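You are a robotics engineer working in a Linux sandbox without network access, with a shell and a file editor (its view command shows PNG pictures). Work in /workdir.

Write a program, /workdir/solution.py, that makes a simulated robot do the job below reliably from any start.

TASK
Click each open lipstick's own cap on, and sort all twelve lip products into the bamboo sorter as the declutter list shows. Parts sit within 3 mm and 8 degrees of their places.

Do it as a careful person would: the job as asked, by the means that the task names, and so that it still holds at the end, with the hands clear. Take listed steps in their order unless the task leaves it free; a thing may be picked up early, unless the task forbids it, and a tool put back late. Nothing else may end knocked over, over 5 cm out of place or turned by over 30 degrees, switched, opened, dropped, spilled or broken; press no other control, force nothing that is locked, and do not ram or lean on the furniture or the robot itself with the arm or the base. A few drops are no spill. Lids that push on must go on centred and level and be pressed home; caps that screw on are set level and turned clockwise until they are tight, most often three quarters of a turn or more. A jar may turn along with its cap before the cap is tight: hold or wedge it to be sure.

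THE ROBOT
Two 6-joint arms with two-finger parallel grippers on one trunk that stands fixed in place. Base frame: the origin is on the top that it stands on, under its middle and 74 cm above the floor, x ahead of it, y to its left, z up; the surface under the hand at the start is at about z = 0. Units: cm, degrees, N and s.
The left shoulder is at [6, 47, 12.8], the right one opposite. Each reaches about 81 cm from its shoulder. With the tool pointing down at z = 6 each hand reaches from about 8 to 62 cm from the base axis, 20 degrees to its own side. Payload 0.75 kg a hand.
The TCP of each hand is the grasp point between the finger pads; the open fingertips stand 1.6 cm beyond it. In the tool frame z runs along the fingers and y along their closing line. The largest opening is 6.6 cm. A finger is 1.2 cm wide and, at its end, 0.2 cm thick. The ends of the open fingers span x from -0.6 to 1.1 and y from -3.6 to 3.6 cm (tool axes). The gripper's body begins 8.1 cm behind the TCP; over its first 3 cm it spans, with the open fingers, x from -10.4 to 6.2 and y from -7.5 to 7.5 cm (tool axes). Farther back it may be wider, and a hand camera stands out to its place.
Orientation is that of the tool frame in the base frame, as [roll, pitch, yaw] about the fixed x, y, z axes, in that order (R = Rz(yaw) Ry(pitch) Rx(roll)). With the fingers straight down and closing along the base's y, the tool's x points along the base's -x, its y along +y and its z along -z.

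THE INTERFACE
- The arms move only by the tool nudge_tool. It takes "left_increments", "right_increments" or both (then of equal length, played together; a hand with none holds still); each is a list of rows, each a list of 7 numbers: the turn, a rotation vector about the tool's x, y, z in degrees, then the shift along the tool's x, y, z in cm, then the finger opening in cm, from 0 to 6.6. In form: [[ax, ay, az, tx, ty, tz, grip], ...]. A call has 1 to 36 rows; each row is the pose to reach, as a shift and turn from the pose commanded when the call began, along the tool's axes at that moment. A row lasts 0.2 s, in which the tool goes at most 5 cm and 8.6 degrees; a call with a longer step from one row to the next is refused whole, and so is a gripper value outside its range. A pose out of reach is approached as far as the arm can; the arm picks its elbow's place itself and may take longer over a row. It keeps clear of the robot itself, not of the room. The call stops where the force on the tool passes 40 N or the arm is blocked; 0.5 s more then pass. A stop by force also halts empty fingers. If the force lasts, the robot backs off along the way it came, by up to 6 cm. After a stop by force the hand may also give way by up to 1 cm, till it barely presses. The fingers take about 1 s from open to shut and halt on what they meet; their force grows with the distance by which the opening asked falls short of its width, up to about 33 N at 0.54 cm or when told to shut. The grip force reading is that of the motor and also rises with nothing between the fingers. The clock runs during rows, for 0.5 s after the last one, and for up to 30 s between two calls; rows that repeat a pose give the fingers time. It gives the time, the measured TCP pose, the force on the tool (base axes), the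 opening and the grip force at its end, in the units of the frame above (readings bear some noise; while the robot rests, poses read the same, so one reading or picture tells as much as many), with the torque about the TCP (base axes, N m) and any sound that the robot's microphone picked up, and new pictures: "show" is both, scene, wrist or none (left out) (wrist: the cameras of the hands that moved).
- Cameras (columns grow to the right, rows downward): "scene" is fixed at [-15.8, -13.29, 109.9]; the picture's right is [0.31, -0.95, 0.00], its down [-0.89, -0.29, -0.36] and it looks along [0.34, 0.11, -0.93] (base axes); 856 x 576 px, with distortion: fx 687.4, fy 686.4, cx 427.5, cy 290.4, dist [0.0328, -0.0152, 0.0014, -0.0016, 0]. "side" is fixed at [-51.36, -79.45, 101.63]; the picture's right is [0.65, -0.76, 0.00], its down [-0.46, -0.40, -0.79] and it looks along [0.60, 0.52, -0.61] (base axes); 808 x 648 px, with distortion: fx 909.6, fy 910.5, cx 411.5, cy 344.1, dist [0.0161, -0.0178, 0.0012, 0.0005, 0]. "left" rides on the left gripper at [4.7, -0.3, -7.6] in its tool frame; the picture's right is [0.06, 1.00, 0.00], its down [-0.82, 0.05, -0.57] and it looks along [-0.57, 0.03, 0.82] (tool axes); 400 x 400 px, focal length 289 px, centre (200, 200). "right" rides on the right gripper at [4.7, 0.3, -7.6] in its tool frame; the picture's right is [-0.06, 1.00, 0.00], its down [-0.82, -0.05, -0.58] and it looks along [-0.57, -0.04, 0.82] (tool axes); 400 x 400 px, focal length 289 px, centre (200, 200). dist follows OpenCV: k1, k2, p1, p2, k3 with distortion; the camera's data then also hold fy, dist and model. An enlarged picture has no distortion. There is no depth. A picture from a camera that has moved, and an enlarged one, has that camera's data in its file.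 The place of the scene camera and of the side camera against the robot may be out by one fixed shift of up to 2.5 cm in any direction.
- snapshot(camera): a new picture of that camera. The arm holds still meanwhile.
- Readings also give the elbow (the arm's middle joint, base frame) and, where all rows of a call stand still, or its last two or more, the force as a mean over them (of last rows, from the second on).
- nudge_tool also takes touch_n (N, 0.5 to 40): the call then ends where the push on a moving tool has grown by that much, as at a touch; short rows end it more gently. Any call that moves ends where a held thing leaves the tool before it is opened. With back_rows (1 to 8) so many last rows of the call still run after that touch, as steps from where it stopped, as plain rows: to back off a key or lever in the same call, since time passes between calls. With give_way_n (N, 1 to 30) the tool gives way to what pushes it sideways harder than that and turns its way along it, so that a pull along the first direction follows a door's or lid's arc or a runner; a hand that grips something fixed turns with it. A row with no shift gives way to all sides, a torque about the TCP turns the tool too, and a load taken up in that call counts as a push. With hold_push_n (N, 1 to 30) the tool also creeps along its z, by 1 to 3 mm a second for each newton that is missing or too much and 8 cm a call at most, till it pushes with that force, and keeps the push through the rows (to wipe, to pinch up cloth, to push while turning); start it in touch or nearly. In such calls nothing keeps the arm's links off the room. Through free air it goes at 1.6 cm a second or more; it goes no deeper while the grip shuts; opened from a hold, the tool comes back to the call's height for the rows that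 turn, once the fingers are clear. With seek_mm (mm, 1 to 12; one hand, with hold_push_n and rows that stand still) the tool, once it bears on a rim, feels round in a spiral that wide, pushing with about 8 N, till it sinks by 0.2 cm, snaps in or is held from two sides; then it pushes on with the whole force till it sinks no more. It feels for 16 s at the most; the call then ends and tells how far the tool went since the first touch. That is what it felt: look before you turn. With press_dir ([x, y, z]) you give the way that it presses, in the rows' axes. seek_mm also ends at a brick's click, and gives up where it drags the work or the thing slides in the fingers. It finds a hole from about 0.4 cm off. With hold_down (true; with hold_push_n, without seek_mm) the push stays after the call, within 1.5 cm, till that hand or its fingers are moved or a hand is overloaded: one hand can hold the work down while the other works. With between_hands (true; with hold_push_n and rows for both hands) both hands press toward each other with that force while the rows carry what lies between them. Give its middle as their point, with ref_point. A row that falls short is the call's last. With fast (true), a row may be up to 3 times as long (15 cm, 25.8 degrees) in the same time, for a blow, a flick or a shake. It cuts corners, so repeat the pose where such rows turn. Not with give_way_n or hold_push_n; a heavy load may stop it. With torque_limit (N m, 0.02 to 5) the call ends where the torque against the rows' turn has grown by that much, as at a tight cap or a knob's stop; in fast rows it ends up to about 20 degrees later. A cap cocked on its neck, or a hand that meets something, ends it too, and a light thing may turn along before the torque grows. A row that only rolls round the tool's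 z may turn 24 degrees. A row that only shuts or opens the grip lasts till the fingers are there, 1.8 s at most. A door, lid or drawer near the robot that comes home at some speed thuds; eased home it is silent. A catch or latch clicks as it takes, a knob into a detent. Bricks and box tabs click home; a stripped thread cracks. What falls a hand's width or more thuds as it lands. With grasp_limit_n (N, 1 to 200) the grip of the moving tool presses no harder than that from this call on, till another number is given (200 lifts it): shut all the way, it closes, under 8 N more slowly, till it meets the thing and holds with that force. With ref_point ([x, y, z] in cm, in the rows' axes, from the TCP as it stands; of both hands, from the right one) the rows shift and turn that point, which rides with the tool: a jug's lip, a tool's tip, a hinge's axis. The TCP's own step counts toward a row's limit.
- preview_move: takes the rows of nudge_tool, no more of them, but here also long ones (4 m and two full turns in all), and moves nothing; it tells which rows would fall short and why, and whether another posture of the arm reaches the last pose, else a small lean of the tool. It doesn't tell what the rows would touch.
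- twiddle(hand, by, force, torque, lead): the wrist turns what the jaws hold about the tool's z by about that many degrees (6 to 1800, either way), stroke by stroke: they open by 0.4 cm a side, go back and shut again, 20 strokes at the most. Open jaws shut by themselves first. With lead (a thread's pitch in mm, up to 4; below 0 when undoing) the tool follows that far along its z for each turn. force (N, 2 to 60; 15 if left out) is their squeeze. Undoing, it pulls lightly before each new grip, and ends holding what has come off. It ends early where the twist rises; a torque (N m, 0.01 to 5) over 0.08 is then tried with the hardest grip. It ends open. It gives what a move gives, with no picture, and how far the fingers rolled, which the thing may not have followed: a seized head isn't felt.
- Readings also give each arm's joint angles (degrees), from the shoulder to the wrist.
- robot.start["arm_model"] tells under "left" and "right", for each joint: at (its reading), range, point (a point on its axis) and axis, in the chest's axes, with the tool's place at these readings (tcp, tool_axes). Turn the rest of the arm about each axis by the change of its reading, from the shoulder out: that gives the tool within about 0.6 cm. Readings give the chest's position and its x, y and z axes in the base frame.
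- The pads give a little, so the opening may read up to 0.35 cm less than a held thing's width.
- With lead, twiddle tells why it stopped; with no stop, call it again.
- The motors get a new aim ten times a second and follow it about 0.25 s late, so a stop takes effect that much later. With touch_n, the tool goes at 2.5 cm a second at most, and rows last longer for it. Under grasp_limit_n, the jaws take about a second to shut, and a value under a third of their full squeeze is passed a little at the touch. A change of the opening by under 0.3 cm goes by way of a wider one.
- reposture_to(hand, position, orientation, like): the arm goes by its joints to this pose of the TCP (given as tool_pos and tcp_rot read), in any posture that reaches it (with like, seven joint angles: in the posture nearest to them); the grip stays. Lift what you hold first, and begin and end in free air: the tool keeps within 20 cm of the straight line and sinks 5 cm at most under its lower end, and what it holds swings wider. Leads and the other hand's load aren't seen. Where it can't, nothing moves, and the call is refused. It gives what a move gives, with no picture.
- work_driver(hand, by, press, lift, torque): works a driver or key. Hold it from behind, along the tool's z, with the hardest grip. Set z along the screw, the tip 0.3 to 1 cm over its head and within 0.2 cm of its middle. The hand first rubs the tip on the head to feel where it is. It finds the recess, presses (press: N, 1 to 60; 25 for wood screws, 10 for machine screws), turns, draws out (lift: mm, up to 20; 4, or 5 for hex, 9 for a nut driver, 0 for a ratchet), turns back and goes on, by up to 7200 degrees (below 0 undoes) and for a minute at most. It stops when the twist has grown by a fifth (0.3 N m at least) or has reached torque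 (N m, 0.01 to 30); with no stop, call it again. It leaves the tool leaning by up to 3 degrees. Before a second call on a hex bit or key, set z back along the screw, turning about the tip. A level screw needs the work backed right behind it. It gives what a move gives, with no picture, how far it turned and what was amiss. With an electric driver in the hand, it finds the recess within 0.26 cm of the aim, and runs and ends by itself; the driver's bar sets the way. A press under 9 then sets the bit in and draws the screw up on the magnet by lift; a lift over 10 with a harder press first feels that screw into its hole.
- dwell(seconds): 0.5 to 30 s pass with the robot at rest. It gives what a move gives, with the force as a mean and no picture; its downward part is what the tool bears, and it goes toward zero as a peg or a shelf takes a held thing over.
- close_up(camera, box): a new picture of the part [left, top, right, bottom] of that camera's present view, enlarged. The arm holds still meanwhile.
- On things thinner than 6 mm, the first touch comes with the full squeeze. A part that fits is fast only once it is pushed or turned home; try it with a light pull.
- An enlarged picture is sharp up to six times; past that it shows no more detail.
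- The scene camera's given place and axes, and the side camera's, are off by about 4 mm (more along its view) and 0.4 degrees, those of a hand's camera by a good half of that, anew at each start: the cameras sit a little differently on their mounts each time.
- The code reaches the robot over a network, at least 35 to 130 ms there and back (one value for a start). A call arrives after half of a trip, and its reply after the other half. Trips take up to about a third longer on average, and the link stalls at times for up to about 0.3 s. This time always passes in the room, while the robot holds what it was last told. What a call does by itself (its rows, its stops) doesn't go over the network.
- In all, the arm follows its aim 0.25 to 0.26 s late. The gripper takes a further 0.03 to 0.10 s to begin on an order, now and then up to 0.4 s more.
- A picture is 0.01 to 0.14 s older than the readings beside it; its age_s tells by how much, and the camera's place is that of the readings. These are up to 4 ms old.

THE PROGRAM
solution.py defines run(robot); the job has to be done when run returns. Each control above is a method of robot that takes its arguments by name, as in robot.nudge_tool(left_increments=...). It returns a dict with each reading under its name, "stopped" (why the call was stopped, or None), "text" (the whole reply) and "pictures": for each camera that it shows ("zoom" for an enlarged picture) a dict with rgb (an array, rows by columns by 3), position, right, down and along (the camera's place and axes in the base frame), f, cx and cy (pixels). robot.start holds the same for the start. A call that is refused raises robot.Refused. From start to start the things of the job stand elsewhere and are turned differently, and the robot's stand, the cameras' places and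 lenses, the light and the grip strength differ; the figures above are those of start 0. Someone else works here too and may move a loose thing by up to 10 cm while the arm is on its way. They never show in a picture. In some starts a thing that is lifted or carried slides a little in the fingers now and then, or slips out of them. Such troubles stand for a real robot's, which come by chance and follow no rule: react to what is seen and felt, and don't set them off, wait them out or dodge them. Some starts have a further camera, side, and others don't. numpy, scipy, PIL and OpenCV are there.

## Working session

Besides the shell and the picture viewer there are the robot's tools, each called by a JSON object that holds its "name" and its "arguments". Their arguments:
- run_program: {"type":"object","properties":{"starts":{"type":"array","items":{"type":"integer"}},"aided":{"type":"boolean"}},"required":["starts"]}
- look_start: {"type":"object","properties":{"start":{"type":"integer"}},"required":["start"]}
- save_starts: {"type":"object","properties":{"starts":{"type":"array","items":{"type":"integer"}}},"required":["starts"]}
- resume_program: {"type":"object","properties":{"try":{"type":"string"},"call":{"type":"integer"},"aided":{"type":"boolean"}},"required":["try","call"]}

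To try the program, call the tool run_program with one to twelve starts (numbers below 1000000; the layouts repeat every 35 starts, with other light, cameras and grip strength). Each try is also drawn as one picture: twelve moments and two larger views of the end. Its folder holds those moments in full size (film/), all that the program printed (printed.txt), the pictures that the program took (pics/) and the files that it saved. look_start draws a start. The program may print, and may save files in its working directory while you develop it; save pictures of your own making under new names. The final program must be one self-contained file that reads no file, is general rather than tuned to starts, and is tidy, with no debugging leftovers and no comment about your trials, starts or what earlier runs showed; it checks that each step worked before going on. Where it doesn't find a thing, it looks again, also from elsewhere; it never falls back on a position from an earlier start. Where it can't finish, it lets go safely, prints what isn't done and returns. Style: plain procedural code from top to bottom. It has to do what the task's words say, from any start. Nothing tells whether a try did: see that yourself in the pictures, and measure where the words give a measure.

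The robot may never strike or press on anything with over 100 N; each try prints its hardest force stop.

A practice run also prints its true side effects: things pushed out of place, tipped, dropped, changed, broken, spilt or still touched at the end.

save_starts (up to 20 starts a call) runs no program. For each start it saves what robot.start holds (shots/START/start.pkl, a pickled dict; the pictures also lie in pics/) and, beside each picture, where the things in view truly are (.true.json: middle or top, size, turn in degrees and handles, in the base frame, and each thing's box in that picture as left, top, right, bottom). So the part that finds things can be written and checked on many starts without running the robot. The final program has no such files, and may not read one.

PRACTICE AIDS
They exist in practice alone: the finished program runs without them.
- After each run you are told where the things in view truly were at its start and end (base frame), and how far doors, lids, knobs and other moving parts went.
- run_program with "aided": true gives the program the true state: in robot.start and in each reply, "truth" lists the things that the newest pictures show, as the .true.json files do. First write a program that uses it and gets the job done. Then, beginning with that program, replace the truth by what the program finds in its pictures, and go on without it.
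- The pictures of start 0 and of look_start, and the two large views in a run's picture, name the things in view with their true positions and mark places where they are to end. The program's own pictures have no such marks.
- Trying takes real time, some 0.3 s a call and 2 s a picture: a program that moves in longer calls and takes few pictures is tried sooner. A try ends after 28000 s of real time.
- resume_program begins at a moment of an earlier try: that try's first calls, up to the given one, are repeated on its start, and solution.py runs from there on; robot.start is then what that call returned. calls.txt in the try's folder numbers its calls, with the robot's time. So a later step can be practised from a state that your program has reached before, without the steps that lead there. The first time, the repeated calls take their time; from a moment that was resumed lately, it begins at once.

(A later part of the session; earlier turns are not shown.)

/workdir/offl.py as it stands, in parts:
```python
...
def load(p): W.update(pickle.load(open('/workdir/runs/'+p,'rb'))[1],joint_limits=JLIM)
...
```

{"name": "run_program", "arguments": {"starts": [3556,3501,3503,3506]}}

```text
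start 3556: the program ran to its end; ended at 934 s after 728 calls; force stops 0; side effects: none; picture: runs/059_start3556/film.png
truly, at the start (base frame, cm): slim wine lipstick middle [34.6, 33.0, 4.8], turned -88.0 degrees; slim sand lipstick middle [34.3, 42.2, 4.8], turned -88.0 degrees; slim tangerine lipstick middle [29.3, 37.4, 4.8], turned -88.0 degrees; toffee lipstick middle [18.1, 47.7, 3.4], turned 27.0 degrees; magenta lipstick middle [41.9, 0.1, 3.4], turned 109.0 degrees; grape lipstick middle [12.9, 8.3, 3.4], turned -20.0 degrees; lemon balm pot middle [16.7, -20.6, 1.2], turned -148.0 degrees; blueberry balm pot middle [54.1, -21.9, 1.2], turned -72.0 degrees; lime balm pot middle [30.9, -48.5, 1.2], turned 65.0 degrees; square aqua gloss middle [42.3, -12.6, 0.9], turned -89.0 degrees; square ruby gloss middle [10.2, -8.4, 0.9], turned -15.0 degrees; square amber gloss middle [13.8, 2.1, 0.9], turned -170.0 degrees; slim wine lipstick cap middle [39.3, 26.0, 2.1], turned 41.0 degrees; slim sand lipstick cap middle [40.1, 33.0, 2.1], turned 152.0 degrees; slim tangerine lipstick cap middle [14.8, 31.5, 2.1], turned 147.0 degrees; toffee lipstick cap middle [40.6, 6.3, 1.9], turned -69.0 degrees
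truly, at the end (base frame, cm): slim wine lipstick middle [35.0, 19.0, 4.9], turned -108.0 degrees; slim sand lipstick middle [35.0, 6.2, 4.9], turned -132.0 degrees; slim tangerine lipstick middle [35.0, -6.6, 4.9], turned -120.0 degrees; toffee lipstick middle [35.1, 13.0, 4.2], turned 8.0 degrees; magenta lipstick middle [35.0, 0.2, 4.2], turned 114.0 degrees; grape lipstick middle [34.9, -12.6, 4.2], turned -51.0 degrees; lemon balm pot middle [30.1, 15.9, 3.3], turned -95.0 degrees; blueberry balm pot middle [30.0, 3.3, 3.3], turned -66.0 degrees; lime balm pot middle [30.0, -9.5, 3.3], turned 107.0 degrees; square aqua gloss middle [25.7, 15.9, 3.2], turned -90.0 degrees; square ruby gloss middle [25.7, 3.1, 3.2], turned -91.0 degrees; square amber gloss middle [25.5, -9.5, 3.2], turned -90.0 degrees; slim wine lipstick cap middle [35.0, 19.0, 7.5], turned 46.0 degrees; slim sand lipstick cap middle [35.0, 6.2, 7.5], turned 97.0 degrees; slim tangerine lipstick cap middle [35.0, -6.6, 7.5], turned -112.0 degrees; toffee lipstick cap middle [35.1, 13.0, 6.2], turned -44.0 degrees
All six caps are on and all twelve products are in the sorter.

start 3501: the program ran to its end; ended at 994 s after 695 calls; force stops 0; side effects: none; picture: runs/059_start3501/film.png
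truly, at the start (base frame, cm): slim wine lipstick middle [40.6, 33.4, 4.8], turned -90.0 degrees; slim sand lipstick middle [40.6, 42.6, 4.8], turned -90.0 degrees; slim tangerine lipstick middle [35.4, 38.0, 4.8], turned -90.0 degrees; toffee lipstick middle [46.2, 19.5, 3.4], turned 100.0 degrees; magenta lipstick middle [32.5, 50.8, 3.4], turned -43.0 degrees; grape lipstick middle [25.2, 35.3, 3.4], turned 143.0 degrees; lemon balm pot middle [50.7, -22.1, 1.2], turned -63.0 degrees; blueberry balm pot middle [41.8, -45.4, 1.2], turned 96.0 degrees; lime balm pot middle [22.7, -21.9, 1.2], turned -63.0 degrees; square aqua gloss middle [28.5, -45.0, 0.9], turned -178.0 degrees; square ruby gloss middle [18.7, -32.2, 0.9], turned -70.0 degrees; square amber gloss middle [55.6, -31.0, 0.9], turned -57.0 degrees; slim wine lipstick cap middle [21.0, 36.2, 2.1], turned 150.0 degrees; slim sand lipstick cap middle [41.5, 50.2, 2.1], turned -171.0 degrees; slim tangerine lipstick cap middle [44.6, 41.1, 2.1], turned 64.0 degrees; toffee lipstick cap middle [25.7, 39.3, 1.9], turned -180.0 degrees
truly, at the end (base frame, cm): slim wine lipstick middle [40.0, 19.0, 4.9], turned -108.0 degrees; slim sand lipstick middle [40.0, 6.2, 4.9], turned -130.0 degrees; slim tangerine lipstick middle [40.0, -6.6, 4.9], turned -132.0 degrees; toffee lipstick middle [40.0, 13.0, 4.2], turned 109.0 degrees; magenta lipstick middle [40.0, 0.2, 4.2], turned -109.0 degrees; grape lipstick middle [40.0, -12.6, 4.2], turned 65.0 degrees; lemon balm pot middle [35.1, 15.9, 3.3], turned -21.0 degrees; blueberry balm pot middle [35.0, 3.2, 3.3], turned 123.0 degrees; lime balm pot middle [35.2, -9.5, 3.3], turned -45.0 degrees; square aqua gloss middle [30.7, 15.9, 3.2], turned -90.0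 degrees; square ruby gloss middle [30.6, 3.3, 3.2], turned -90.0 degrees; square amber gloss middle [30.5, -9.6, 3.2], turned 90.0 degrees; slim wine lipstick cap middle [40.0, 19.0, 7.5], turned 133.0 degrees; slim sand lipstick cap middle [40.0, 6.2, 7.5], turned 137.0 degrees; slim tangerine lipstick cap middle [40.0, -6.6, 7.5], turned 7.0 degrees; toffee lipstick cap middle [40.0, 13.0, 6.2], turned -147.0 degrees
Setback: the KEEP gloss is not where it was
All six caps are on and all twelve products are in the sorter.

start 3503: the program ran to its end; ended at 902 s after 687 calls; force stops 0; side effects: none; picture: runs/059_start3503/film.png
truly, at the start (base frame, cm): slim wine lipstick middle [40.6, 33.4, 4.8], turned -90.0 degrees; slim sand lipstick middle [40.6, 42.6, 4.8], turned -90.0 degrees; slim tangerine lipstick middle [35.4, 38.0, 4.8], turned -90.0 degrees; toffee lipstick middle [38.6, 52.2, 3.4], turned -125.0 degrees; magenta lipstick middle [24.4, 36.6, 3.4], turned -71.0 degrees; grape lipstick middle [20.3, 19.2, 3.4], turned -99.0 degrees; lemon balm pot middle [40.1, -23.8, 1.6], turned -106.0 degrees; blueberry balm pot middle [33.4, -36.4, 1.6], turned -26.0 degrees; lime balm pot middle [48.4, -39.0, 1.2], turned -106.0 degrees; square aqua gloss middle [22.6, -33.0, 0.9], turned -92.0 degrees; square ruby gloss middle [18.9, -3.2, 0.9], turned -61.0 degrees; square amber gloss middle [50.8, -24.2, 0.9], turned -43.0 degrees; slim wine lipstick cap middle [47.0, 32.9, 2.1], turned 145.0 degrees; slim sand lipstick cap middle [44.0, 29.5, 2.1], turned -162.0 degrees; slim tangerine lipstick cap middle [33.6, 52.3, 2.1], turned 132.0 degrees; toffee lipstick cap middle [45.1, 45.0, 1.9], turned 24.0 degrees
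truly, at the end (base frame, cm): slim wine lipstick middle [40.0, 19.0, 4.9], turned -110.0 degrees; slim sand lipstick middle [40.1, 6.2, 4.9], turned -131.0 degrees; slim tangerine lipstick middle [40.0, -6.7, 4.9], turned -132.0 degrees; toffee lipstick middle [40.0, 13.0, 4.2], turned -108.0 degrees; magenta lipstick middle [40.0, 0.2, 4.2], turned -103.0 degrees; grape lipstick middle [40.0, -12.5, 4.2], turned -140.0 degrees; lemon balm pot middle [35.1, 16.0, 3.3], turned -75.0 degrees; blueberry balm pot middle [35.0, 3.2, 3.3], turned -20.0 degrees; lime balm pot middle [35.0, -9.5, 3.3], turned -75.0 degrees; square aqua gloss middle [30.6, 15.9, 3.2], turned -90.0 degrees; square ruby gloss middle [30.6, 3.1, 3.2], turned -91.0 degrees; square amber gloss middle [30.5, -9.6, 3.2], turned -90.0 degrees; slim wine lipstick cap middle [40.0, 19.0, 7.5], turned 124.0 degrees; slim sand lipstick cap middle [40.1, 6.2, 7.5], turned -132.0 degrees; slim tangerine lipstick cap middle [40.0, -6.7, 7.5], turned 52.0 degrees; toffee lipstick cap middle [40.0, 13.0, 6.2], turned -8.0 degrees
All six caps are on and all twelve products are in the sorter.

start 3506: the program ran to its end; ended at 855 s after 674 calls; force stops 0; side effects: none; picture: runs/059_start3506/film.png
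truly, at the start (base frame, cm): slim wine lipstick middle [41.3, 27.1, 4.8], turned -95.0 degrees; slim sand lipstick middle [42.1, 36.2, 4.8], turned -95.0 degrees; slim tangerine lipstick middle [36.5, 32.1, 4.8], turned -95.0 degrees; toffee lipstick middle [23.6, 26.6, 3.4], turned -27.0 degrees; magenta lipstick middle [46.9, 6.2, 3.4], turned -11.0 degrees; grape lipstick middle [37.8, 45.5, 3.4], turned -159.0 degrees; lemon balm pot middle [40.9, -41.7, 1.6], turned -157.0 degrees; blueberry balm pot middle [22.2, -39.9, 1.2], turned -83.0 degrees; lime balm pot middle [55.4, -35.1, 1.2], turned 109.0 degrees; square aqua gloss middle [34.1, -33.7, 1.3], turned -44.0 degrees; square ruby gloss middle [16.7, -1.3, 0.9], turned 19.0 degrees; square amber gloss middle [15.6, -25.6, 0.9], turned -1.0 degrees; slim wine lipstick cap middle [48.3, 21.6, 2.1], turned -30.0 degrees; slim sand lipstick cap middle [48.8, 40.3, 2.1], turned -17.0 degrees; slim tangerine lipstick cap middle [26.5, 31.2, 2.1], turned -6.0 degrees; toffee lipstick cap middle [45.5, 43.8, 1.9], turned 65.0 degrees
truly, at the end (base frame, cm): slim wine lipstick middle [40.0, 14.0, 4.9], turned -121.0 degrees; slim sand lipstick middle [40.1, 1.2, 4.9], turned -131.0 degrees; slim tangerine lipstick middle [40.0, -11.6, 4.9], turned -108.0 degrees; toffee lipstick middle [40.0, 8.0, 4.2], turned -45.0 degrees; magenta lipstick middle [40.0, -4.8, 4.2], turned -17.0 degrees; grape lipstick middle [40.0, -17.5, 4.2], turned 91.0 degrees; lemon balm pot middle [35.2, 11.1, 3.3], turned -164.0 degrees; blueberry balm pot middle [35.1, -1.8, 3.3], turned -74.0 degrees; lime balm pot middle [35.1, -14.6, 3.3], turned 140.0 degrees; square aqua gloss middle [30.6, 11.2, 3.2], turned 90.0 degrees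; square ruby gloss middle [30.7, -1.6, 3.2], turned 90.0 degrees; square amber gloss middle [30.7, -14.5, 3.2], turned 90.0 degrees; slim wine lipstick cap middle [40.0, 14.0, 7.5], turned -27.0 degrees; slim sand lipstick cap middle [40.1, 1.2, 7.5], turned -46.0 degrees; slim tangerine lipstick cap middle [40.0, -11.6, 7.5], turned -73.0 degrees; toffee lipstick cap middle [40.0, 8.0, 6.2], turned 11.0 degrees
All six caps are on and all twelve products are in the sorter.
```

```bash
cd /workdir && ls runs/059_start3556/film && cat > ends.py <<'E'
import sys,glob,cv2,numpy as np
tiles=[]
for r in [r for a in sys.argv[1:] for r in sorted(glob.glob(f'runs/{int(a):03d}_start*'))]:
    im=cv2.imread(sorted(glob.glob(r+'/film/11_*.png'))[0]);h,w=im.shape[:2]
    t=cv2.resize(im[int(.15*h):int(.62*h),int(.25*w):int(.72*w)],(900,600),interpolation=cv2.INTER_CUBIC)
    cv2.putText(t,r[5:],(5,25),0,.8,(0,255,255),2);tiles.append(t)
if len(tiles)%2: tiles.append(0*tiles[0])
cv2.imwrite('v/ends.png',np.vstack([np.hstack(tiles[i:i+2]) for i in range(0,len(tiles),2)]))
E
python3 ends.py 59
```

```text
00_0s.png
01_40s.png
02_74s.png
03_124s.png
04_158s.png
05_227s.png
06_291s.png
07_405s.png
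08_511s.png
09_705s.png
10_829s.png
11_934s.png
```

View /workdir/v/ends.png

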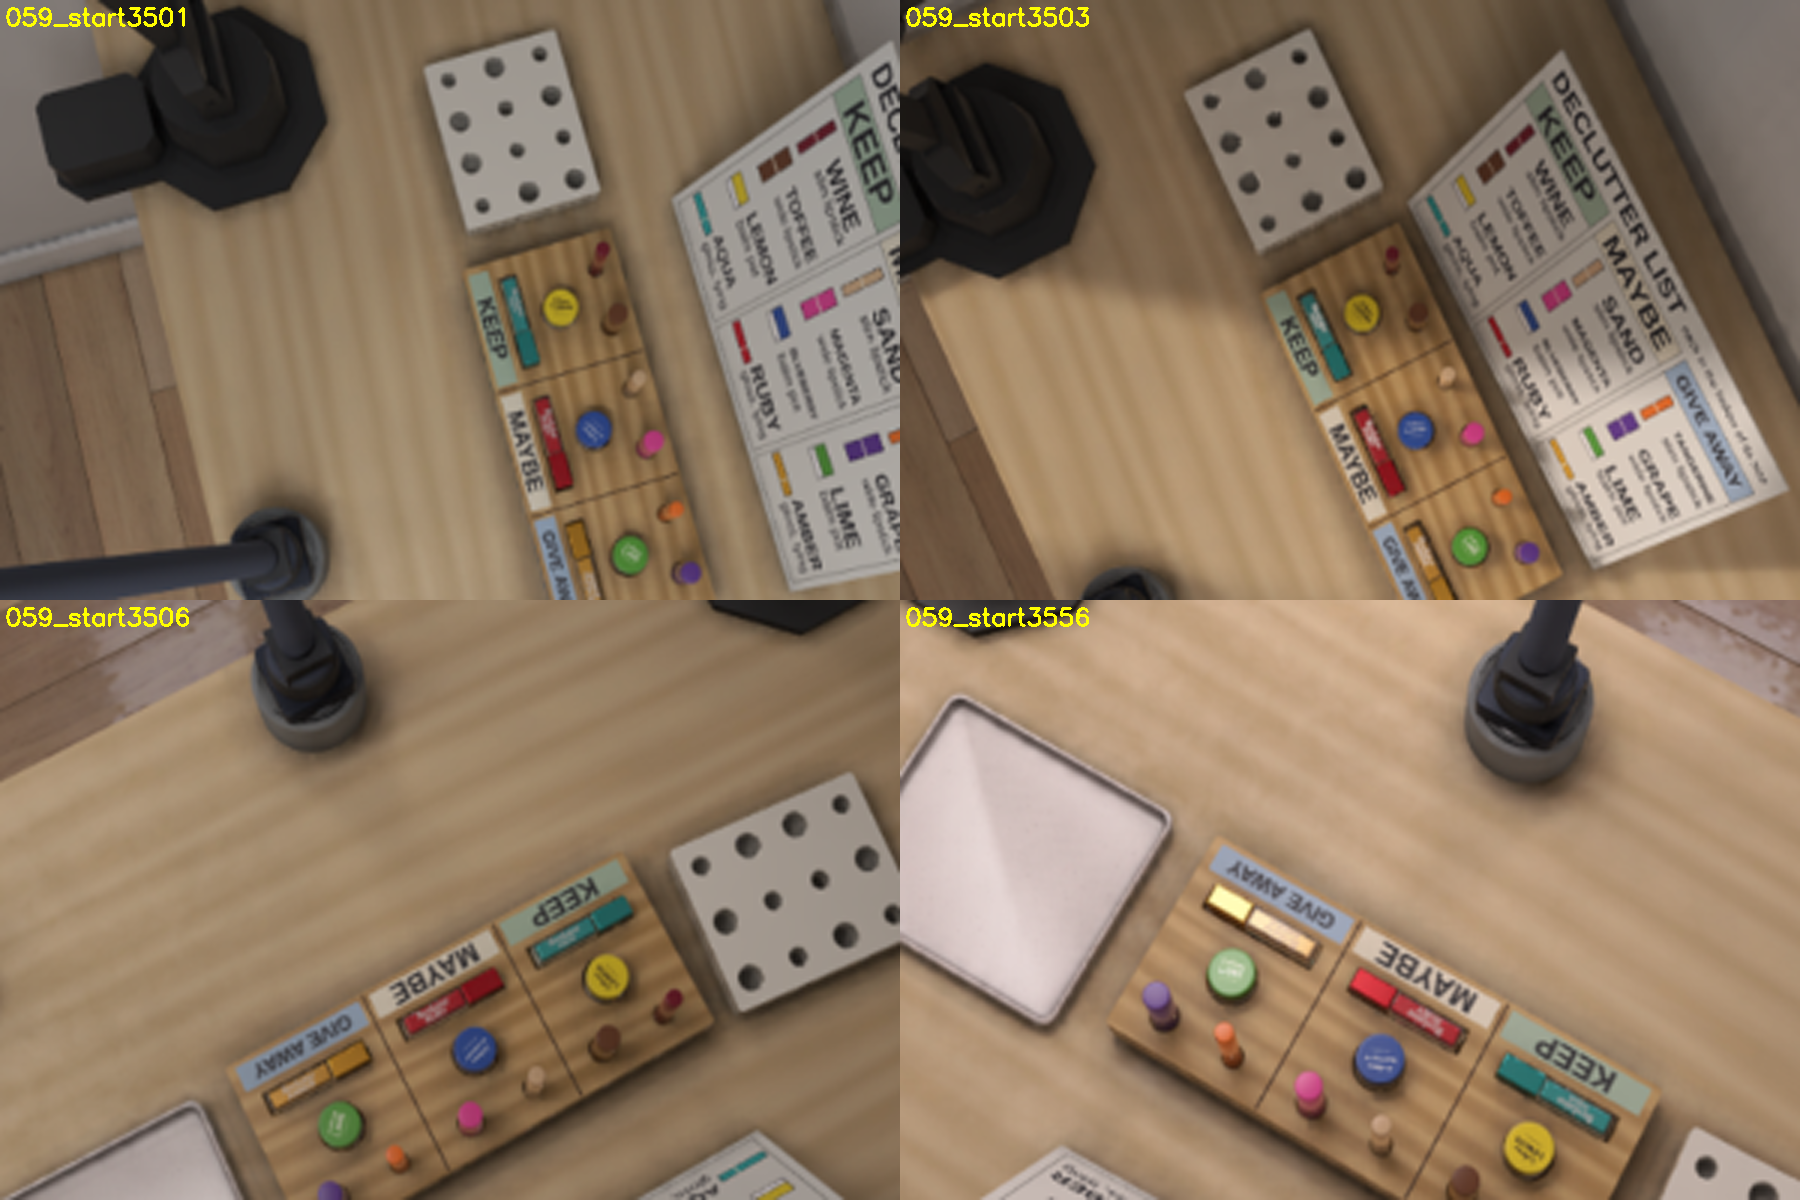

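{"name": "run_program", "arguments": {"starts": [3513,3514,3517,3519]}}

```text
start 3513: the program ran to its end; ended at 873 s after 672 calls; force stops 0; side effects: none; picture: runs/060_start3513/film.png
truly, at the start (base frame, cm): slim wine lipstick middle [35.6, 28.4, 4.8], turned -90.0 degrees; slim sand lipstick middle [35.6, 37.6, 4.8], turned -90.0 degrees; slim tangerine lipstick middle [30.4, 33.0, 4.8], turned -90.0 degrees; toffee lipstick middle [47.4, 39.1, 3.4], turned -21.0 degrees; magenta lipstick middle [50.2, 24.2, 3.4], turned 21.0 degrees; grape lipstick middle [41.1, 21.2, 3.4], turned -134.0 degrees; lemon balm pot middle [28.7, -49.7, 1.2], turned 2.0 degrees; blueberry balm pot middle [50.4, -39.8, 1.2], turned 2.0 degrees; lime balm pot middle [42.3, -39.7, 1.2], turned -28.0 degrees; square aqua gloss middle [14.5, -9.4, 0.9], turned 61.0 degrees; square ruby gloss middle [36.9, -36.8, 1.3], turned -88.0 degrees; square amber gloss middle [26.0, -35.3, 1.3], turned 136.0 degrees; slim wine lipstick cap middle [21.3, 26.2, 2.1], turned -179.0 degrees; slim sand lipstick cap middle [16.4, 37.1, 2.1], turned 156.0 degrees; slim tangerine lipstick cap middle [21.8, 32.4, 2.1], turned -105.0 degrees; toffee lipstick cap middle [18.5, 32.6, 1.9], turned 23.0 degrees
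truly, at the end (base frame, cm): slim wine lipstick middle [35.0, 14.1, 4.9], turned -108.0 degrees; slim sand lipstick middle [35.0, 1.3, 4.9], turned -131.0 degrees; slim tangerine lipstick middle [35.0, -11.6, 4.9], turned -94.0 degrees; toffee lipstick middle [35.0, 8.0, 4.2], turned -63.0 degrees; magenta lipstick middle [35.1, -4.8, 4.2], turned -9.0 degrees; grape lipstick middle [35.0, -17.6, 4.2], turned 149.0 degrees; lemon balm pot middle [30.0, 11.1, 3.3], turned 51.0 degrees; blueberry balm pot middle [30.1, -1.7, 3.3], turned 45.0 degrees; lime balm pot middle [30.1, -14.6, 3.3], turned 14.0 degrees; square aqua gloss middle [25.7, 10.9, 3.2], turned 90.0 degrees; square ruby gloss middle [25.6, -1.8, 3.2], turned -90.0 degrees; square amber gloss middle [25.6, -14.4, 3.2], turned -90.0 degrees; slim wine lipstick cap middle [35.0, 14.1, 7.5], turned 127.0 degrees; slim sand lipstick cap middle [35.0, 1.3, 7.5], turned -90.0 degrees; slim tangerine lipstick cap middle [35.0, -11.6, 7.5], turned -10.0 degrees; toffee lipstick cap middle [35.0, 8.0, 6.2], turned 148.0 degrees
All six caps are on and all twelve products are in the sorter.

start 3514: the program ran to its end; ended at 961 s after 763 calls; force stops 0; side effects: none; picture: runs/060_start3514/film.png
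truly, at the start (base frame, cm): slim wine lipstick middle [40.6, 33.4, 4.8], turned -90.0 degrees; slim sand lipstick middle [40.6, 42.6, 4.8], turned -90.0 degrees; slim tangerine lipstick middle [35.4, 38.0, 4.8], turned -90.0 degrees; toffee lipstick middle [46.5, 7.0, 3.4], turned 164.0 degrees; magenta lipstick middle [20.4, 16.9, 3.4], turned -127.0 degrees; grape lipstick middle [20.8, 1.3, 3.4], turned 32.0 degrees; lemon balm pot middle [48.2, -45.4, 1.2], turned -36.0 degrees; blueberry balm pot middle [24.2, -25.8, 1.2], turned -75.0 degrees; lime balm pot middle [39.4, -31.1, 1.6], turned 113.0 degrees; square aqua gloss middle [58.4, -29.1, 0.9], turned -81.0 degrees; square ruby gloss middle [22.8, -40.6, 0.9], turned -40.0 degrees; square amber gloss middle [18.5, -18.9, 0.9], turned 5.0 degrees; slim wine lipstick cap middle [45.8, 45.7, 2.1], turned -108.0 degrees; slim sand lipstick cap middle [27.1, 35.8, 2.1], turned -161.0 degrees; slim tangerine lipstick cap middle [37.3, 47.3, 2.1], turned -43.0 degrees; toffee lipstick cap middle [49.9, 27.7, 1.9], turned -30.0 degrees
truly, at the end (base frame, cm): slim wine lipstick middle [40.3, 19.0, 4.9], turned -109.0 degrees; slim sand lipstick middle [40.2, 6.2, 4.9], turned -133.0 degrees; slim tangerine lipstick middle [40.1, -6.7, 4.9], turned -133.0 degrees; toffee lipstick middle [40.3, 12.9, 4.2], turned 159.0 degrees; magenta lipstick middle [40.2, 0.2, 4.2], turned -109.0 degrees; grape lipstick middle [40.0, -12.6, 4.2], turned 2.0 degrees; lemon balm pot middle [35.4, 16.0, 3.3], turned 90.0 degrees; blueberry balm pot middle [35.2, 3.1, 3.3], turned -34.0 degrees; lime balm pot middle [35.2, -9.6, 3.3], turned 131.0 degrees; square aqua gloss middle [30.7, 16.0, 3.2], turned -90.0 degrees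; square ruby gloss middle [30.7, 3.3, 3.2], turned 91.0 degrees; square amber gloss middle [30.7, -9.6, 3.2], turned 90.0 degrees; slim wine lipstick cap middle [40.3, 19.0, 7.5], turned -151.0 degrees; slim sand lipstick cap middle [40.2, 6.2, 7.5], turned -179.0 degrees; slim tangerine lipstick cap middle [40.1, -6.7, 7.5], turned -73.0 degrees; toffee lipstick cap middle [40.3, 12.9, 6.2], turned -85.0 degrees
Setback: the KEEP gloss cannot be brought to its place as it is held
Setback: the GIVE AWAY gloss cannot be brought to its place as it is held
All six caps are on and all twelve products are in the sorter.

start 3517: the program ran to its end; ended at 929 s after 671 calls; force stops 0; side effects: none; picture: runs/060_start3517/film.png
truly, at the start (base frame, cm): slim wine lipstick middle [40.6, 33.4, 4.8], turned -90.0 degrees; slim sand lipstick middle [40.6, 42.6, 4.8], turned -90.0 degrees; slim tangerine lipstick middle [35.4, 38.0, 4.8], turned -90.0 degrees; toffee lipstick middle [16.8, 15.5, 3.4], turned 62.0 degrees; magenta lipstick middle [17.1, 23.1, 3.4], turned -178.0 degrees; grape lipstick middle [21.6, 12.7, 3.4], turned 162.0 degrees; lemon balm pot middle [40.7, -29.8, 1.6], turned -101.0 degrees; blueberry balm pot middle [32.6, -44.8, 1.2], turned 124.0 degrees; lime balm pot middle [37.0, -23.6, 1.6], turned 123.0 degrees; square aqua gloss middle [21.9, -41.1, 0.9], turned 127.0 degrees; square ruby gloss middle [59.9, -29.9, 0.9], turned 105.0 degrees; square amber gloss middle [8.1, -9.6, 0.9], turned -116.0 degrees; slim wine lipstick cap middle [24.0, 27.6, 2.1], turned 160.0 degrees; slim sand lipstick cap middle [46.4, 39.2, 2.1], turned -131.0 degrees; slim tangerine lipstick cap middle [44.8, 32.0, 2.1], turned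 60.0 degrees; toffee lipstick cap middle [47.0, 22.9, 1.9], turned -153.0 degrees
truly, at the end (base frame, cm): slim wine lipstick middle [40.1, 19.1, 4.9], turned -109.0 degrees; slim sand lipstick middle [40.1, 6.3, 4.9], turned -133.0 degrees; slim tangerine lipstick middle [40.0, -6.5, 4.9], turned -133.0 degrees; toffee lipstick middle [40.0, 13.0, 4.2], turned 93.0 degrees; magenta lipstick middle [40.1, 0.2, 4.2], turned -159.0 degrees; grape lipstick middle [40.0, -12.6, 4.2], turned 131.0 degrees; lemon balm pot middle [35.0, 16.0, 3.3], turned -22.0 degrees; blueberry balm pot middle [35.0, 3.3, 3.3], turned 118.0 degrees; lime balm pot middle [35.0, -9.6, 3.3], turned 89.0 degrees; square aqua gloss middle [30.6, 16.0, 3.2], turned -89.0 degrees; square ruby gloss middle [30.5, 3.4, 3.2], turned -90.0 degrees; square amber gloss middle [30.6, -9.5, 3.2], turned -90.0 degrees; slim wine lipstick cap middle [40.1, 19.1, 7.5], turned 165.0 degrees; slim sand lipstick cap middle [40.1, 6.3, 7.5], turned -174.0 degrees; slim tangerine lipstick cap middle [40.0, -6.5, 7.5], turned 17.0 degrees; toffee lipstick cap middle [40.0, 13.0, 6.2], turned -134.0 degrees
All six caps are on and all twelve products are in the sorter.

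start 3519: the program ran to its end; ended at 1011 s after 765 calls; force stops 0; side effects: none; picture: runs/060_start3519/film.png
truly, at the start (base frame, cm): slim wine lipstick middle [40.6, 33.4, 4.8], turned -90.0 degrees; slim sand lipstick middle [40.6, 42.6, 4.8], turned -90.0 degrees; slim tangerine lipstick middle [35.4, 38.0, 4.8], turned -90.0 degrees; toffee lipstick middle [58.3, 36.9, 3.4], turned 46.0 degrees; magenta lipstick middle [24.1, 35.9, 3.4], turned -39.0 degrees; grape lipstick middle [7.5, 20.1, 3.4], turned -37.0 degrees; lemon balm pot middle [21.6, -20.8, 1.2], turned 58.0 degrees; blueberry balm pot middle [44.7, -45.3, 1.2], turned 13.0 degrees; lime balm pot middle [38.0, -47.9, 1.2], turned -30.0 degrees; square aqua gloss middle [13.2, -31.1, 0.9], turned -171.0 degrees; square ruby gloss middle [32.9, -36.8, 1.3], turned -18.0 degrees; square amber gloss middle [31.1, -27.1, 1.3], turned -61.0 degrees; slim wine lipstick cap middle [21.1, 21.4, 2.1], turned -70.0 degrees; slim sand lipstick cap middle [23.1, 41.7, 2.1], turned -101.0 degrees; slim tangerine lipstick cap middle [19.8, 1.5, 2.1], turned -42.0 degrees; toffee lipstick cap middle [43.5, 25.0, 1.9], turned -84.0 degrees
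truly, at the end (base frame, cm): slim wine lipstick middle [40.1, 19.1, 4.9], turned -110.0 degrees; slim sand lipstick middle [40.1, 6.2, 4.9], turned -132.0 degrees; slim tangerine lipstick middle [40.1, -6.5, 4.9], turned -121.0 degrees; toffee lipstick middle [40.1, 13.0, 4.2], turned 2.0 degrees; magenta lipstick middle [40.1, 0.2, 4.2], turned -55.0 degrees; grape lipstick middle [40.0, -12.7, 4.2], turned -79.0 degrees; lemon balm pot middle [35.1, 15.9, 3.3], turned 112.0 degrees; blueberry balm pot middle [35.1, 3.2, 3.3], turned 43.0 degrees; lime balm pot middle [35.0, -9.6, 3.3], turned 12.0 degrees; square aqua gloss middle [30.7, 15.9, 3.2], turned -90.0 degrees; square ruby gloss middle [30.6, 3.3, 3.2], turned 90.0 degrees; square amber gloss middle [30.6, -9.5, 3.2], turned -90.0 degrees; slim wine lipstick cap middle [40.1, 19.1, 7.5], turned -54.0 degrees; slim sand lipstick cap middle [40.1, 6.2, 7.5], turned -144.0 degrees; slim tangerine lipstick cap middle [40.1, -6.5, 7.5], turned -25.0 degrees; toffee lipstick cap middle [40.1, 13.0, 6.2], turned -42.0 degrees
All six caps are on and all twelve products are in the sorter.
```

```bash
cd /workdir && cmp final.py solution.py && sed -i 's/im\[int(.15\*h):int(.62\*h),int(.25\*w):int(.72\*w)\]/im[int(.15*h):int(.85*h),int(.17*w):int(.83*w)]/' ends.py && python3 ends.py 60 && python3 -c "
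import pickle,numpy as np
F=pickle.load(open('fix.pkl','rb'))
for s in (14,17,19): T=F[s]['sorter'];print(s,T[:2,3].round(2),np.degrees(np.arctan2(T[1,0],T[0,0])).round(2))"
```

```text
14 [34.33  3.13] 0.02
17 [34.35  3.14] -0.04
19 [34.35  3.16] -0.0
```

View /workdir/v/ends.png

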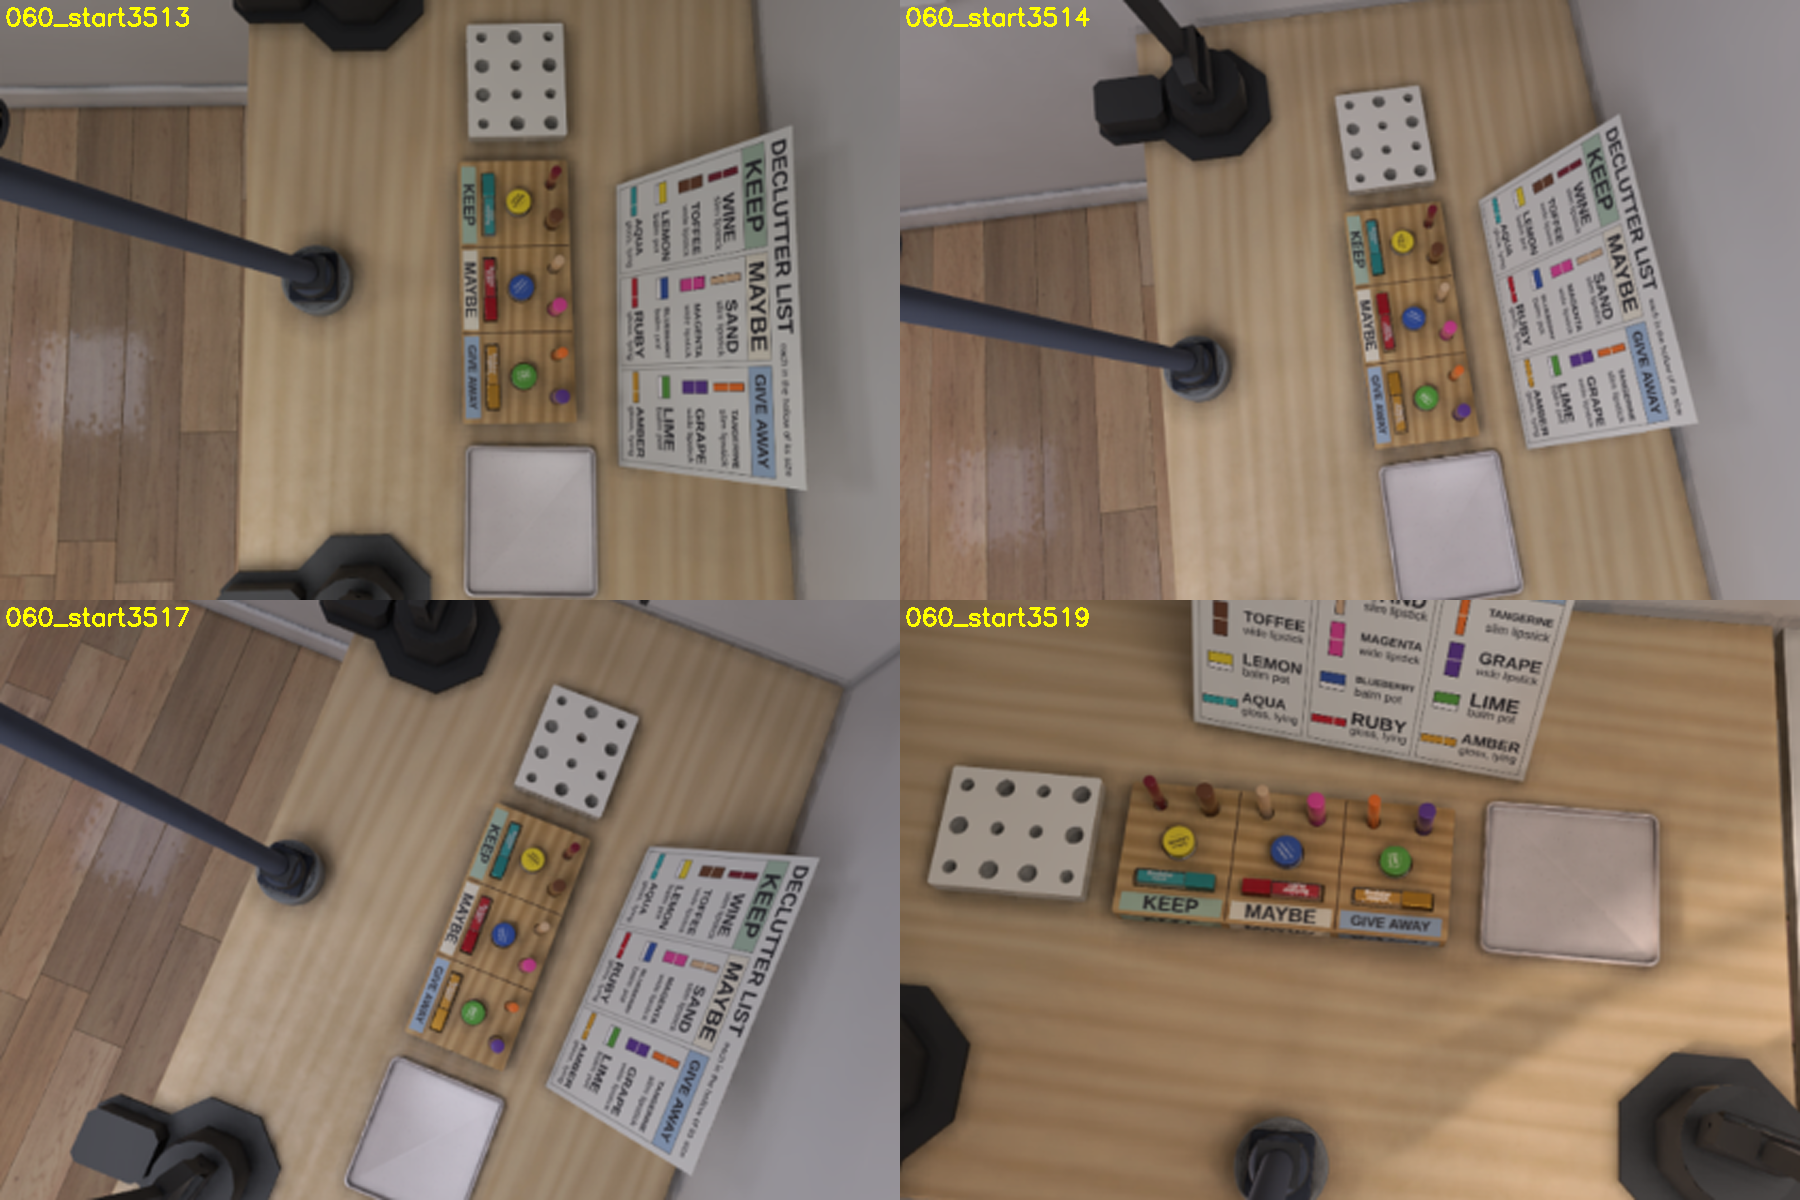

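{"name": "run_program", "arguments": {"starts": [3510,3502,3504,3505]}}

```text
start 3510: the program ran to its end; ended at 988 s after 732 calls; force stops 0; side effects: none; picture: runs/061_start3510/film.png
truly, at the start (base frame, cm): slim wine lipstick middle [35.1, 28.2, 4.8], turned -92.0 degrees; slim sand lipstick middle [35.4, 37.4, 4.8], turned -92.0 degrees; slim tangerine lipstick middle [30.0, 32.9, 4.8], turned -92.0 degrees; toffee lipstick middle [16.8, 12.4, 3.4], turned 95.0 degrees; magenta lipstick middle [11.0, 32.4, 3.4], turned -176.0 degrees; grape lipstick middle [41.2, 15.4, 3.4], turned -39.0 degrees; lemon balm pot middle [36.4, -31.3, 1.6], turned 18.0 degrees; blueberry balm pot middle [8.9, -19.2, 1.2], turned -71.0 degrees; lime balm pot middle [24.8, -37.0, 1.6], turned -179.0 degrees; square aqua gloss middle [19.0, -47.4, 0.9], turned -82.0 degrees; square ruby gloss middle [28.5, -47.9, 0.9], turned -174.0 degrees; square amber gloss middle [49.0, -43.6, 0.9], turned 31.0 degrees; slim wine lipstick cap middle [44.2, 29.6, 2.1], turned -90.0 degrees; slim sand lipstick cap middle [38.3, 25.0, 2.1], turned -46.0 degrees; slim tangerine lipstick cap middle [26.5, 40.7, 2.1], turned -78.0 degrees; toffee lipstick cap middle [46.5, 24.3, 1.9], turned -100.0 degrees
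truly, at the end (base frame, cm): slim wine lipstick middle [35.1, 14.0, 4.9], turned -110.0 degrees; slim sand lipstick middle [35.0, 1.3, 4.9], turned -133.0 degrees; slim tangerine lipstick middle [35.1, -11.6, 4.9], turned -96.0 degrees; toffee lipstick middle [35.1, 8.1, 4.2], turned 111.0 degrees; magenta lipstick middle [35.0, -4.9, 4.2], turned -39.0 degrees; grape lipstick middle [35.0, -17.6, 4.2], turned -93.0 degrees; lemon balm pot middle [30.2, 11.1, 3.3], turned 60.0 degrees; blueberry balm pot middle [30.2, -1.8, 3.3], turned -125.0 degrees; lime balm pot middle [30.1, -14.5, 3.3], turned -173.0 degrees; square aqua gloss middle [25.6, 10.9, 3.2], turned -91.0 degrees; square ruby gloss middle [25.6, -1.8, 3.2], turned -90.0 degrees; square amber gloss middle [25.6, -14.6, 3.2], turned 90.0 degrees; slim wine lipstick cap middle [35.1, 14.0, 7.5], turned -122.0 degrees; slim sand lipstick cap middle [35.0, 1.3, 7.5], turned -65.0 degrees; slim tangerine lipstick cap middle [35.1, -11.6, 7.5], turned -96.0 degrees; toffee lipstick cap middle [35.1, 8.1, 6.2], turned -71.0 degrees
Setback: the fingers did not close on the KEEP gloss
Setback: the right arm did not follow
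All six caps are on and all twelve products are in the sorter.

start 3502: the program ran to its end; ended at 959 s after 739 calls; force stops 0; side effects: none; picture: runs/061_start3502/film.png
truly, at the start (base frame, cm): slim wine lipstick middle [40.6, 33.4, 4.8], turned -90.0 degrees; slim sand lipstick middle [40.6, 42.6, 4.8], turned -90.0 degrees; slim tangerine lipstick middle [35.4, 38.0, 4.8], turned -90.0 degrees; toffee lipstick middle [48.5, 41.7, 3.4], turned -170.0 degrees; magenta lipstick middle [23.7, 48.8, 3.4], turned 30.0 degrees; grape lipstick middle [53.2, 26.6, 3.4], turned -18.0 degrees; lemon balm pot middle [21.0, -30.8, 1.2], turned -162.0 degrees; blueberry balm pot middle [21.7, -39.4, 1.2], turned -177.0 degrees; lime balm pot middle [26.9, -46.5, 1.2], turned -170.0 degrees; square aqua gloss middle [52.9, -45.9, 0.9], turned 167.0 degrees; square ruby gloss middle [22.9, -18.3, 0.9], turned 81.0 degrees; square amber gloss middle [51.7, -32.2, 0.9], turned -89.0 degrees; slim wine lipstick cap middle [26.0, 37.8, 2.1], turned 129.0 degrees; slim sand lipstick cap middle [25.3, 26.3, 2.1], turned -170.0 degrees; slim tangerine lipstick cap middle [30.7, 47.7, 2.1], turned 43.0 degrees; toffee lipstick cap middle [20.1, 4.6, 1.9], turned -29.0 degrees
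truly, at the end (base frame, cm): slim wine lipstick middle [40.0, 19.0, 4.9], turned -107.0 degrees; slim sand lipstick middle [40.0, 6.2, 4.9], turned -132.0 degrees; slim tangerine lipstick middle [40.0, -6.6, 4.9], turned -132.0 degrees; toffee lipstick middle [40.0, 13.0, 4.2], turned 162.0 degrees; magenta lipstick middle [40.0, 0.2, 4.2], turned -73.0 degrees; grape lipstick middle [40.0, -12.6, 4.2], turned -61.0 degrees; lemon balm pot middle [35.2, 16.0, 3.3], turned -108.0 degrees; blueberry balm pot middle [35.1, 3.3, 3.3], turned 105.0 degrees; lime balm pot middle [35.1, -9.6, 3.3], turned -140.0 degrees; square aqua gloss middle [30.6, 16.0, 3.2], turned -91.0 degrees; square ruby gloss middle [30.6, 3.3, 3.2], turned 90.0 degrees; square amber gloss middle [30.6, -9.5, 3.2], turned -90.0 degrees; slim wine lipstick cap middle [40.0, 19.0, 7.5], turned 103.0 degrees; slim sand lipstick cap middle [40.0, 6.2, 7.5], turned 171.0 degrees; slim tangerine lipstick cap middle [40.0, -6.6, 7.5], turned -24.0 degrees; toffee lipstick cap middle [40.0, 13.0, 6.2], turned 2.0 degrees
All six caps are on and all twelve products are in the sorter.

start 3504: the program ran to its end; ended at 973 s after 722 calls; force stops 0; side effects: none; picture: runs/061_start3504/film.png
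truly, at the start (base frame, cm): slim wine lipstick middle [40.6, 33.4, 4.8], turned -90.0 degrees; slim sand lipstick middle [40.6, 42.6, 4.8], turned -90.0 degrees; slim tangerine lipstick middle [35.4, 38.0, 4.8], turned -90.0 degrees; toffee lipstick middle [50.9, 34.7, 3.4], turned 32.0 degrees; magenta lipstick middle [24.0, 49.5, 3.4], turned -37.0 degrees; grape lipstick middle [22.8, 26.4, 3.4], turned 8.0 degrees; lemon balm pot middle [36.6, -33.6, 1.6], turned -39.0 degrees; blueberry balm pot middle [20.1, -29.2, 1.2], turned 129.0 degrees; lime balm pot middle [18.1, -16.6, 1.2], turned -146.0 degrees; square aqua gloss middle [39.7, -46.4, 0.9], turned 13.0 degrees; square ruby gloss middle [57.8, -28.3, 0.9], turned -53.0 degrees; square amber gloss middle [36.7, -25.0, 1.3], turned -19.0 degrees; slim wine lipstick cap middle [21.1, 45.0, 2.1], turned -167.0 degrees; slim sand lipstick cap middle [20.3, 4.4, 2.1], turned -122.0 degrees; slim tangerine lipstick cap middle [42.4, 25.1, 2.1], turned -8.0 degrees; toffee lipstick cap middle [20.7, 35.9, 1.9], turned 163.0 degrees
truly, at the end (base frame, cm): slim wine lipstick middle [40.1, 19.0, 4.9], turned -110.0 degrees; slim sand lipstick middle [40.0, 6.2, 4.9], turned -132.0 degrees; slim tangerine lipstick middle [40.0, -6.6, 4.9], turned -134.0 degrees; toffee lipstick middle [40.1, 13.0, 4.2], turned -24.0 degrees; magenta lipstick middle [40.0, 0.2, 4.2], turned -139.0 degrees; grape lipstick middle [40.0, -12.6, 4.2], turned -23.0 degrees; lemon balm pot middle [35.1, 16.0, 3.3], turned 39.0 degrees; blueberry balm pot middle [35.1, 3.1, 3.3], turned 111.0 degrees; lime balm pot middle [35.1, -9.6, 3.3], turned -177.0 degrees; square aqua gloss middle [30.6, 15.9, 3.2], turned 91.0 degrees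; square ruby gloss middle [30.7, 3.2, 3.2], turned 90.0 degrees; square amber gloss middle [30.6, -9.5, 3.2], turned 90.0 degrees; slim wine lipstick cap middle [40.1, 19.0, 7.5], turned 161.0 degrees; slim sand lipstick cap middle [40.0, 6.2, 7.5], turned -104.0 degrees; slim tangerine lipstick cap middle [40.0, -6.6, 7.5], turned 20.0 degrees; toffee lipstick cap middle [40.1, 13.0, 6.2], turned 133.0 degrees
Setback: the KEEP wide lipstick's cap is not where it was
All six caps are on and all twelve products are in the sorter.

start 3505: the program ran to its end; ended at 1008 s after 742 calls; force stops 0; side effects: none; picture: runs/061_start3505/film.png
truly, at the start (base frame, cm): slim wine lipstick middle [40.6, 33.4, 4.8], turned -90.0 degrees; slim sand lipstick middle [40.6, 42.6, 4.8], turned -90.0 degrees; slim tangerine lipstick middle [35.4, 38.0, 4.8], turned -90.0 degrees; toffee lipstick middle [10.1, 5.6, 3.4], turned -102.0 degrees; magenta lipstick middle [45.0, 26.8, 3.4], turned 173.0 degrees; grape lipstick middle [19.6, 42.5, 3.4], turned 153.0 degrees; lemon balm pot middle [21.8, -22.0, 1.2], turned -143.0 degrees; blueberry balm pot middle [60.9, -39.5, 1.2], turned -57.0 degrees; lime balm pot middle [21.7, -14.2, 1.2], turned 52.0 degrees; square aqua gloss middle [47.5, -25.8, 0.9], turned 84.0 degrees; square ruby gloss middle [34.8, -28.1, 1.3], turned -92.0 degrees; square amber gloss middle [29.8, -27.8, 1.3], turned -88.0 degrees; slim wine lipstick cap middle [25.6, 37.3, 2.1], turned 67.0 degrees; slim sand lipstick cap middle [45.4, 13.6, 2.1], turned 46.0 degrees; slim tangerine lipstick cap middle [46.2, 45.3, 2.1], turned 55.0 degrees; toffee lipstick cap middle [21.8, 34.0, 1.9], turned -117.0 degrees
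truly, at the end (base frame, cm): slim wine lipstick middle [40.0, 18.9, 4.9], turned -109.0 degrees; slim sand lipstick middle [40.0, 6.2, 4.9], turned -133.0 degrees; slim tangerine lipstick middle [40.0, -6.7, 4.9], turned -130.0 degrees; toffee lipstick middle [40.0, 13.0, 4.2], turned -59.0 degrees; magenta lipstick middle [40.0, 0.1, 4.2], turned 141.0 degrees; grape lipstick middle [40.0, -12.6, 4.2], turned 75.0 degrees; lemon balm pot middle [35.0, 15.9, 3.3], turned -76.0 degrees; blueberry balm pot middle [35.1, 3.2, 3.3], turned -15.0 degrees; lime balm pot middle [35.0, -9.6, 3.3], turned 70.0 degrees; square aqua gloss middle [30.6, 16.0, 3.2], turned 90.0 degrees; square ruby gloss middle [30.5, 3.2, 3.2], turned -90.0 degrees; square amber gloss middle [30.5, -9.7, 3.2], turned -90.0 degrees; slim wine lipstick cap middle [40.0, 18.9, 7.5], turned 84.0 degrees; slim sand lipstick cap middle [40.0, 6.2, 7.5], turned 15.0 degrees; slim tangerine lipstick cap middle [40.0, -6.7, 7.5], turned 2.0 degrees; toffee lipstick cap middle [40.0, 13.0, 6.2], turned -135.0 degrees
Setback: the KEEP gloss is not where it was
Setback: the sorter is not where it was
Setback: the sorter is not where it was
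All six caps are on and all twelve products are in the sorter.
```

```bash
cd /workdir && cmp solution.py final.py && echo same && python3 ends.py 61 && ls -la v/ends.png
```

```text
same
-rw-r--r-- 1 agent agent 2148430 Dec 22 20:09 v/ends.png
```

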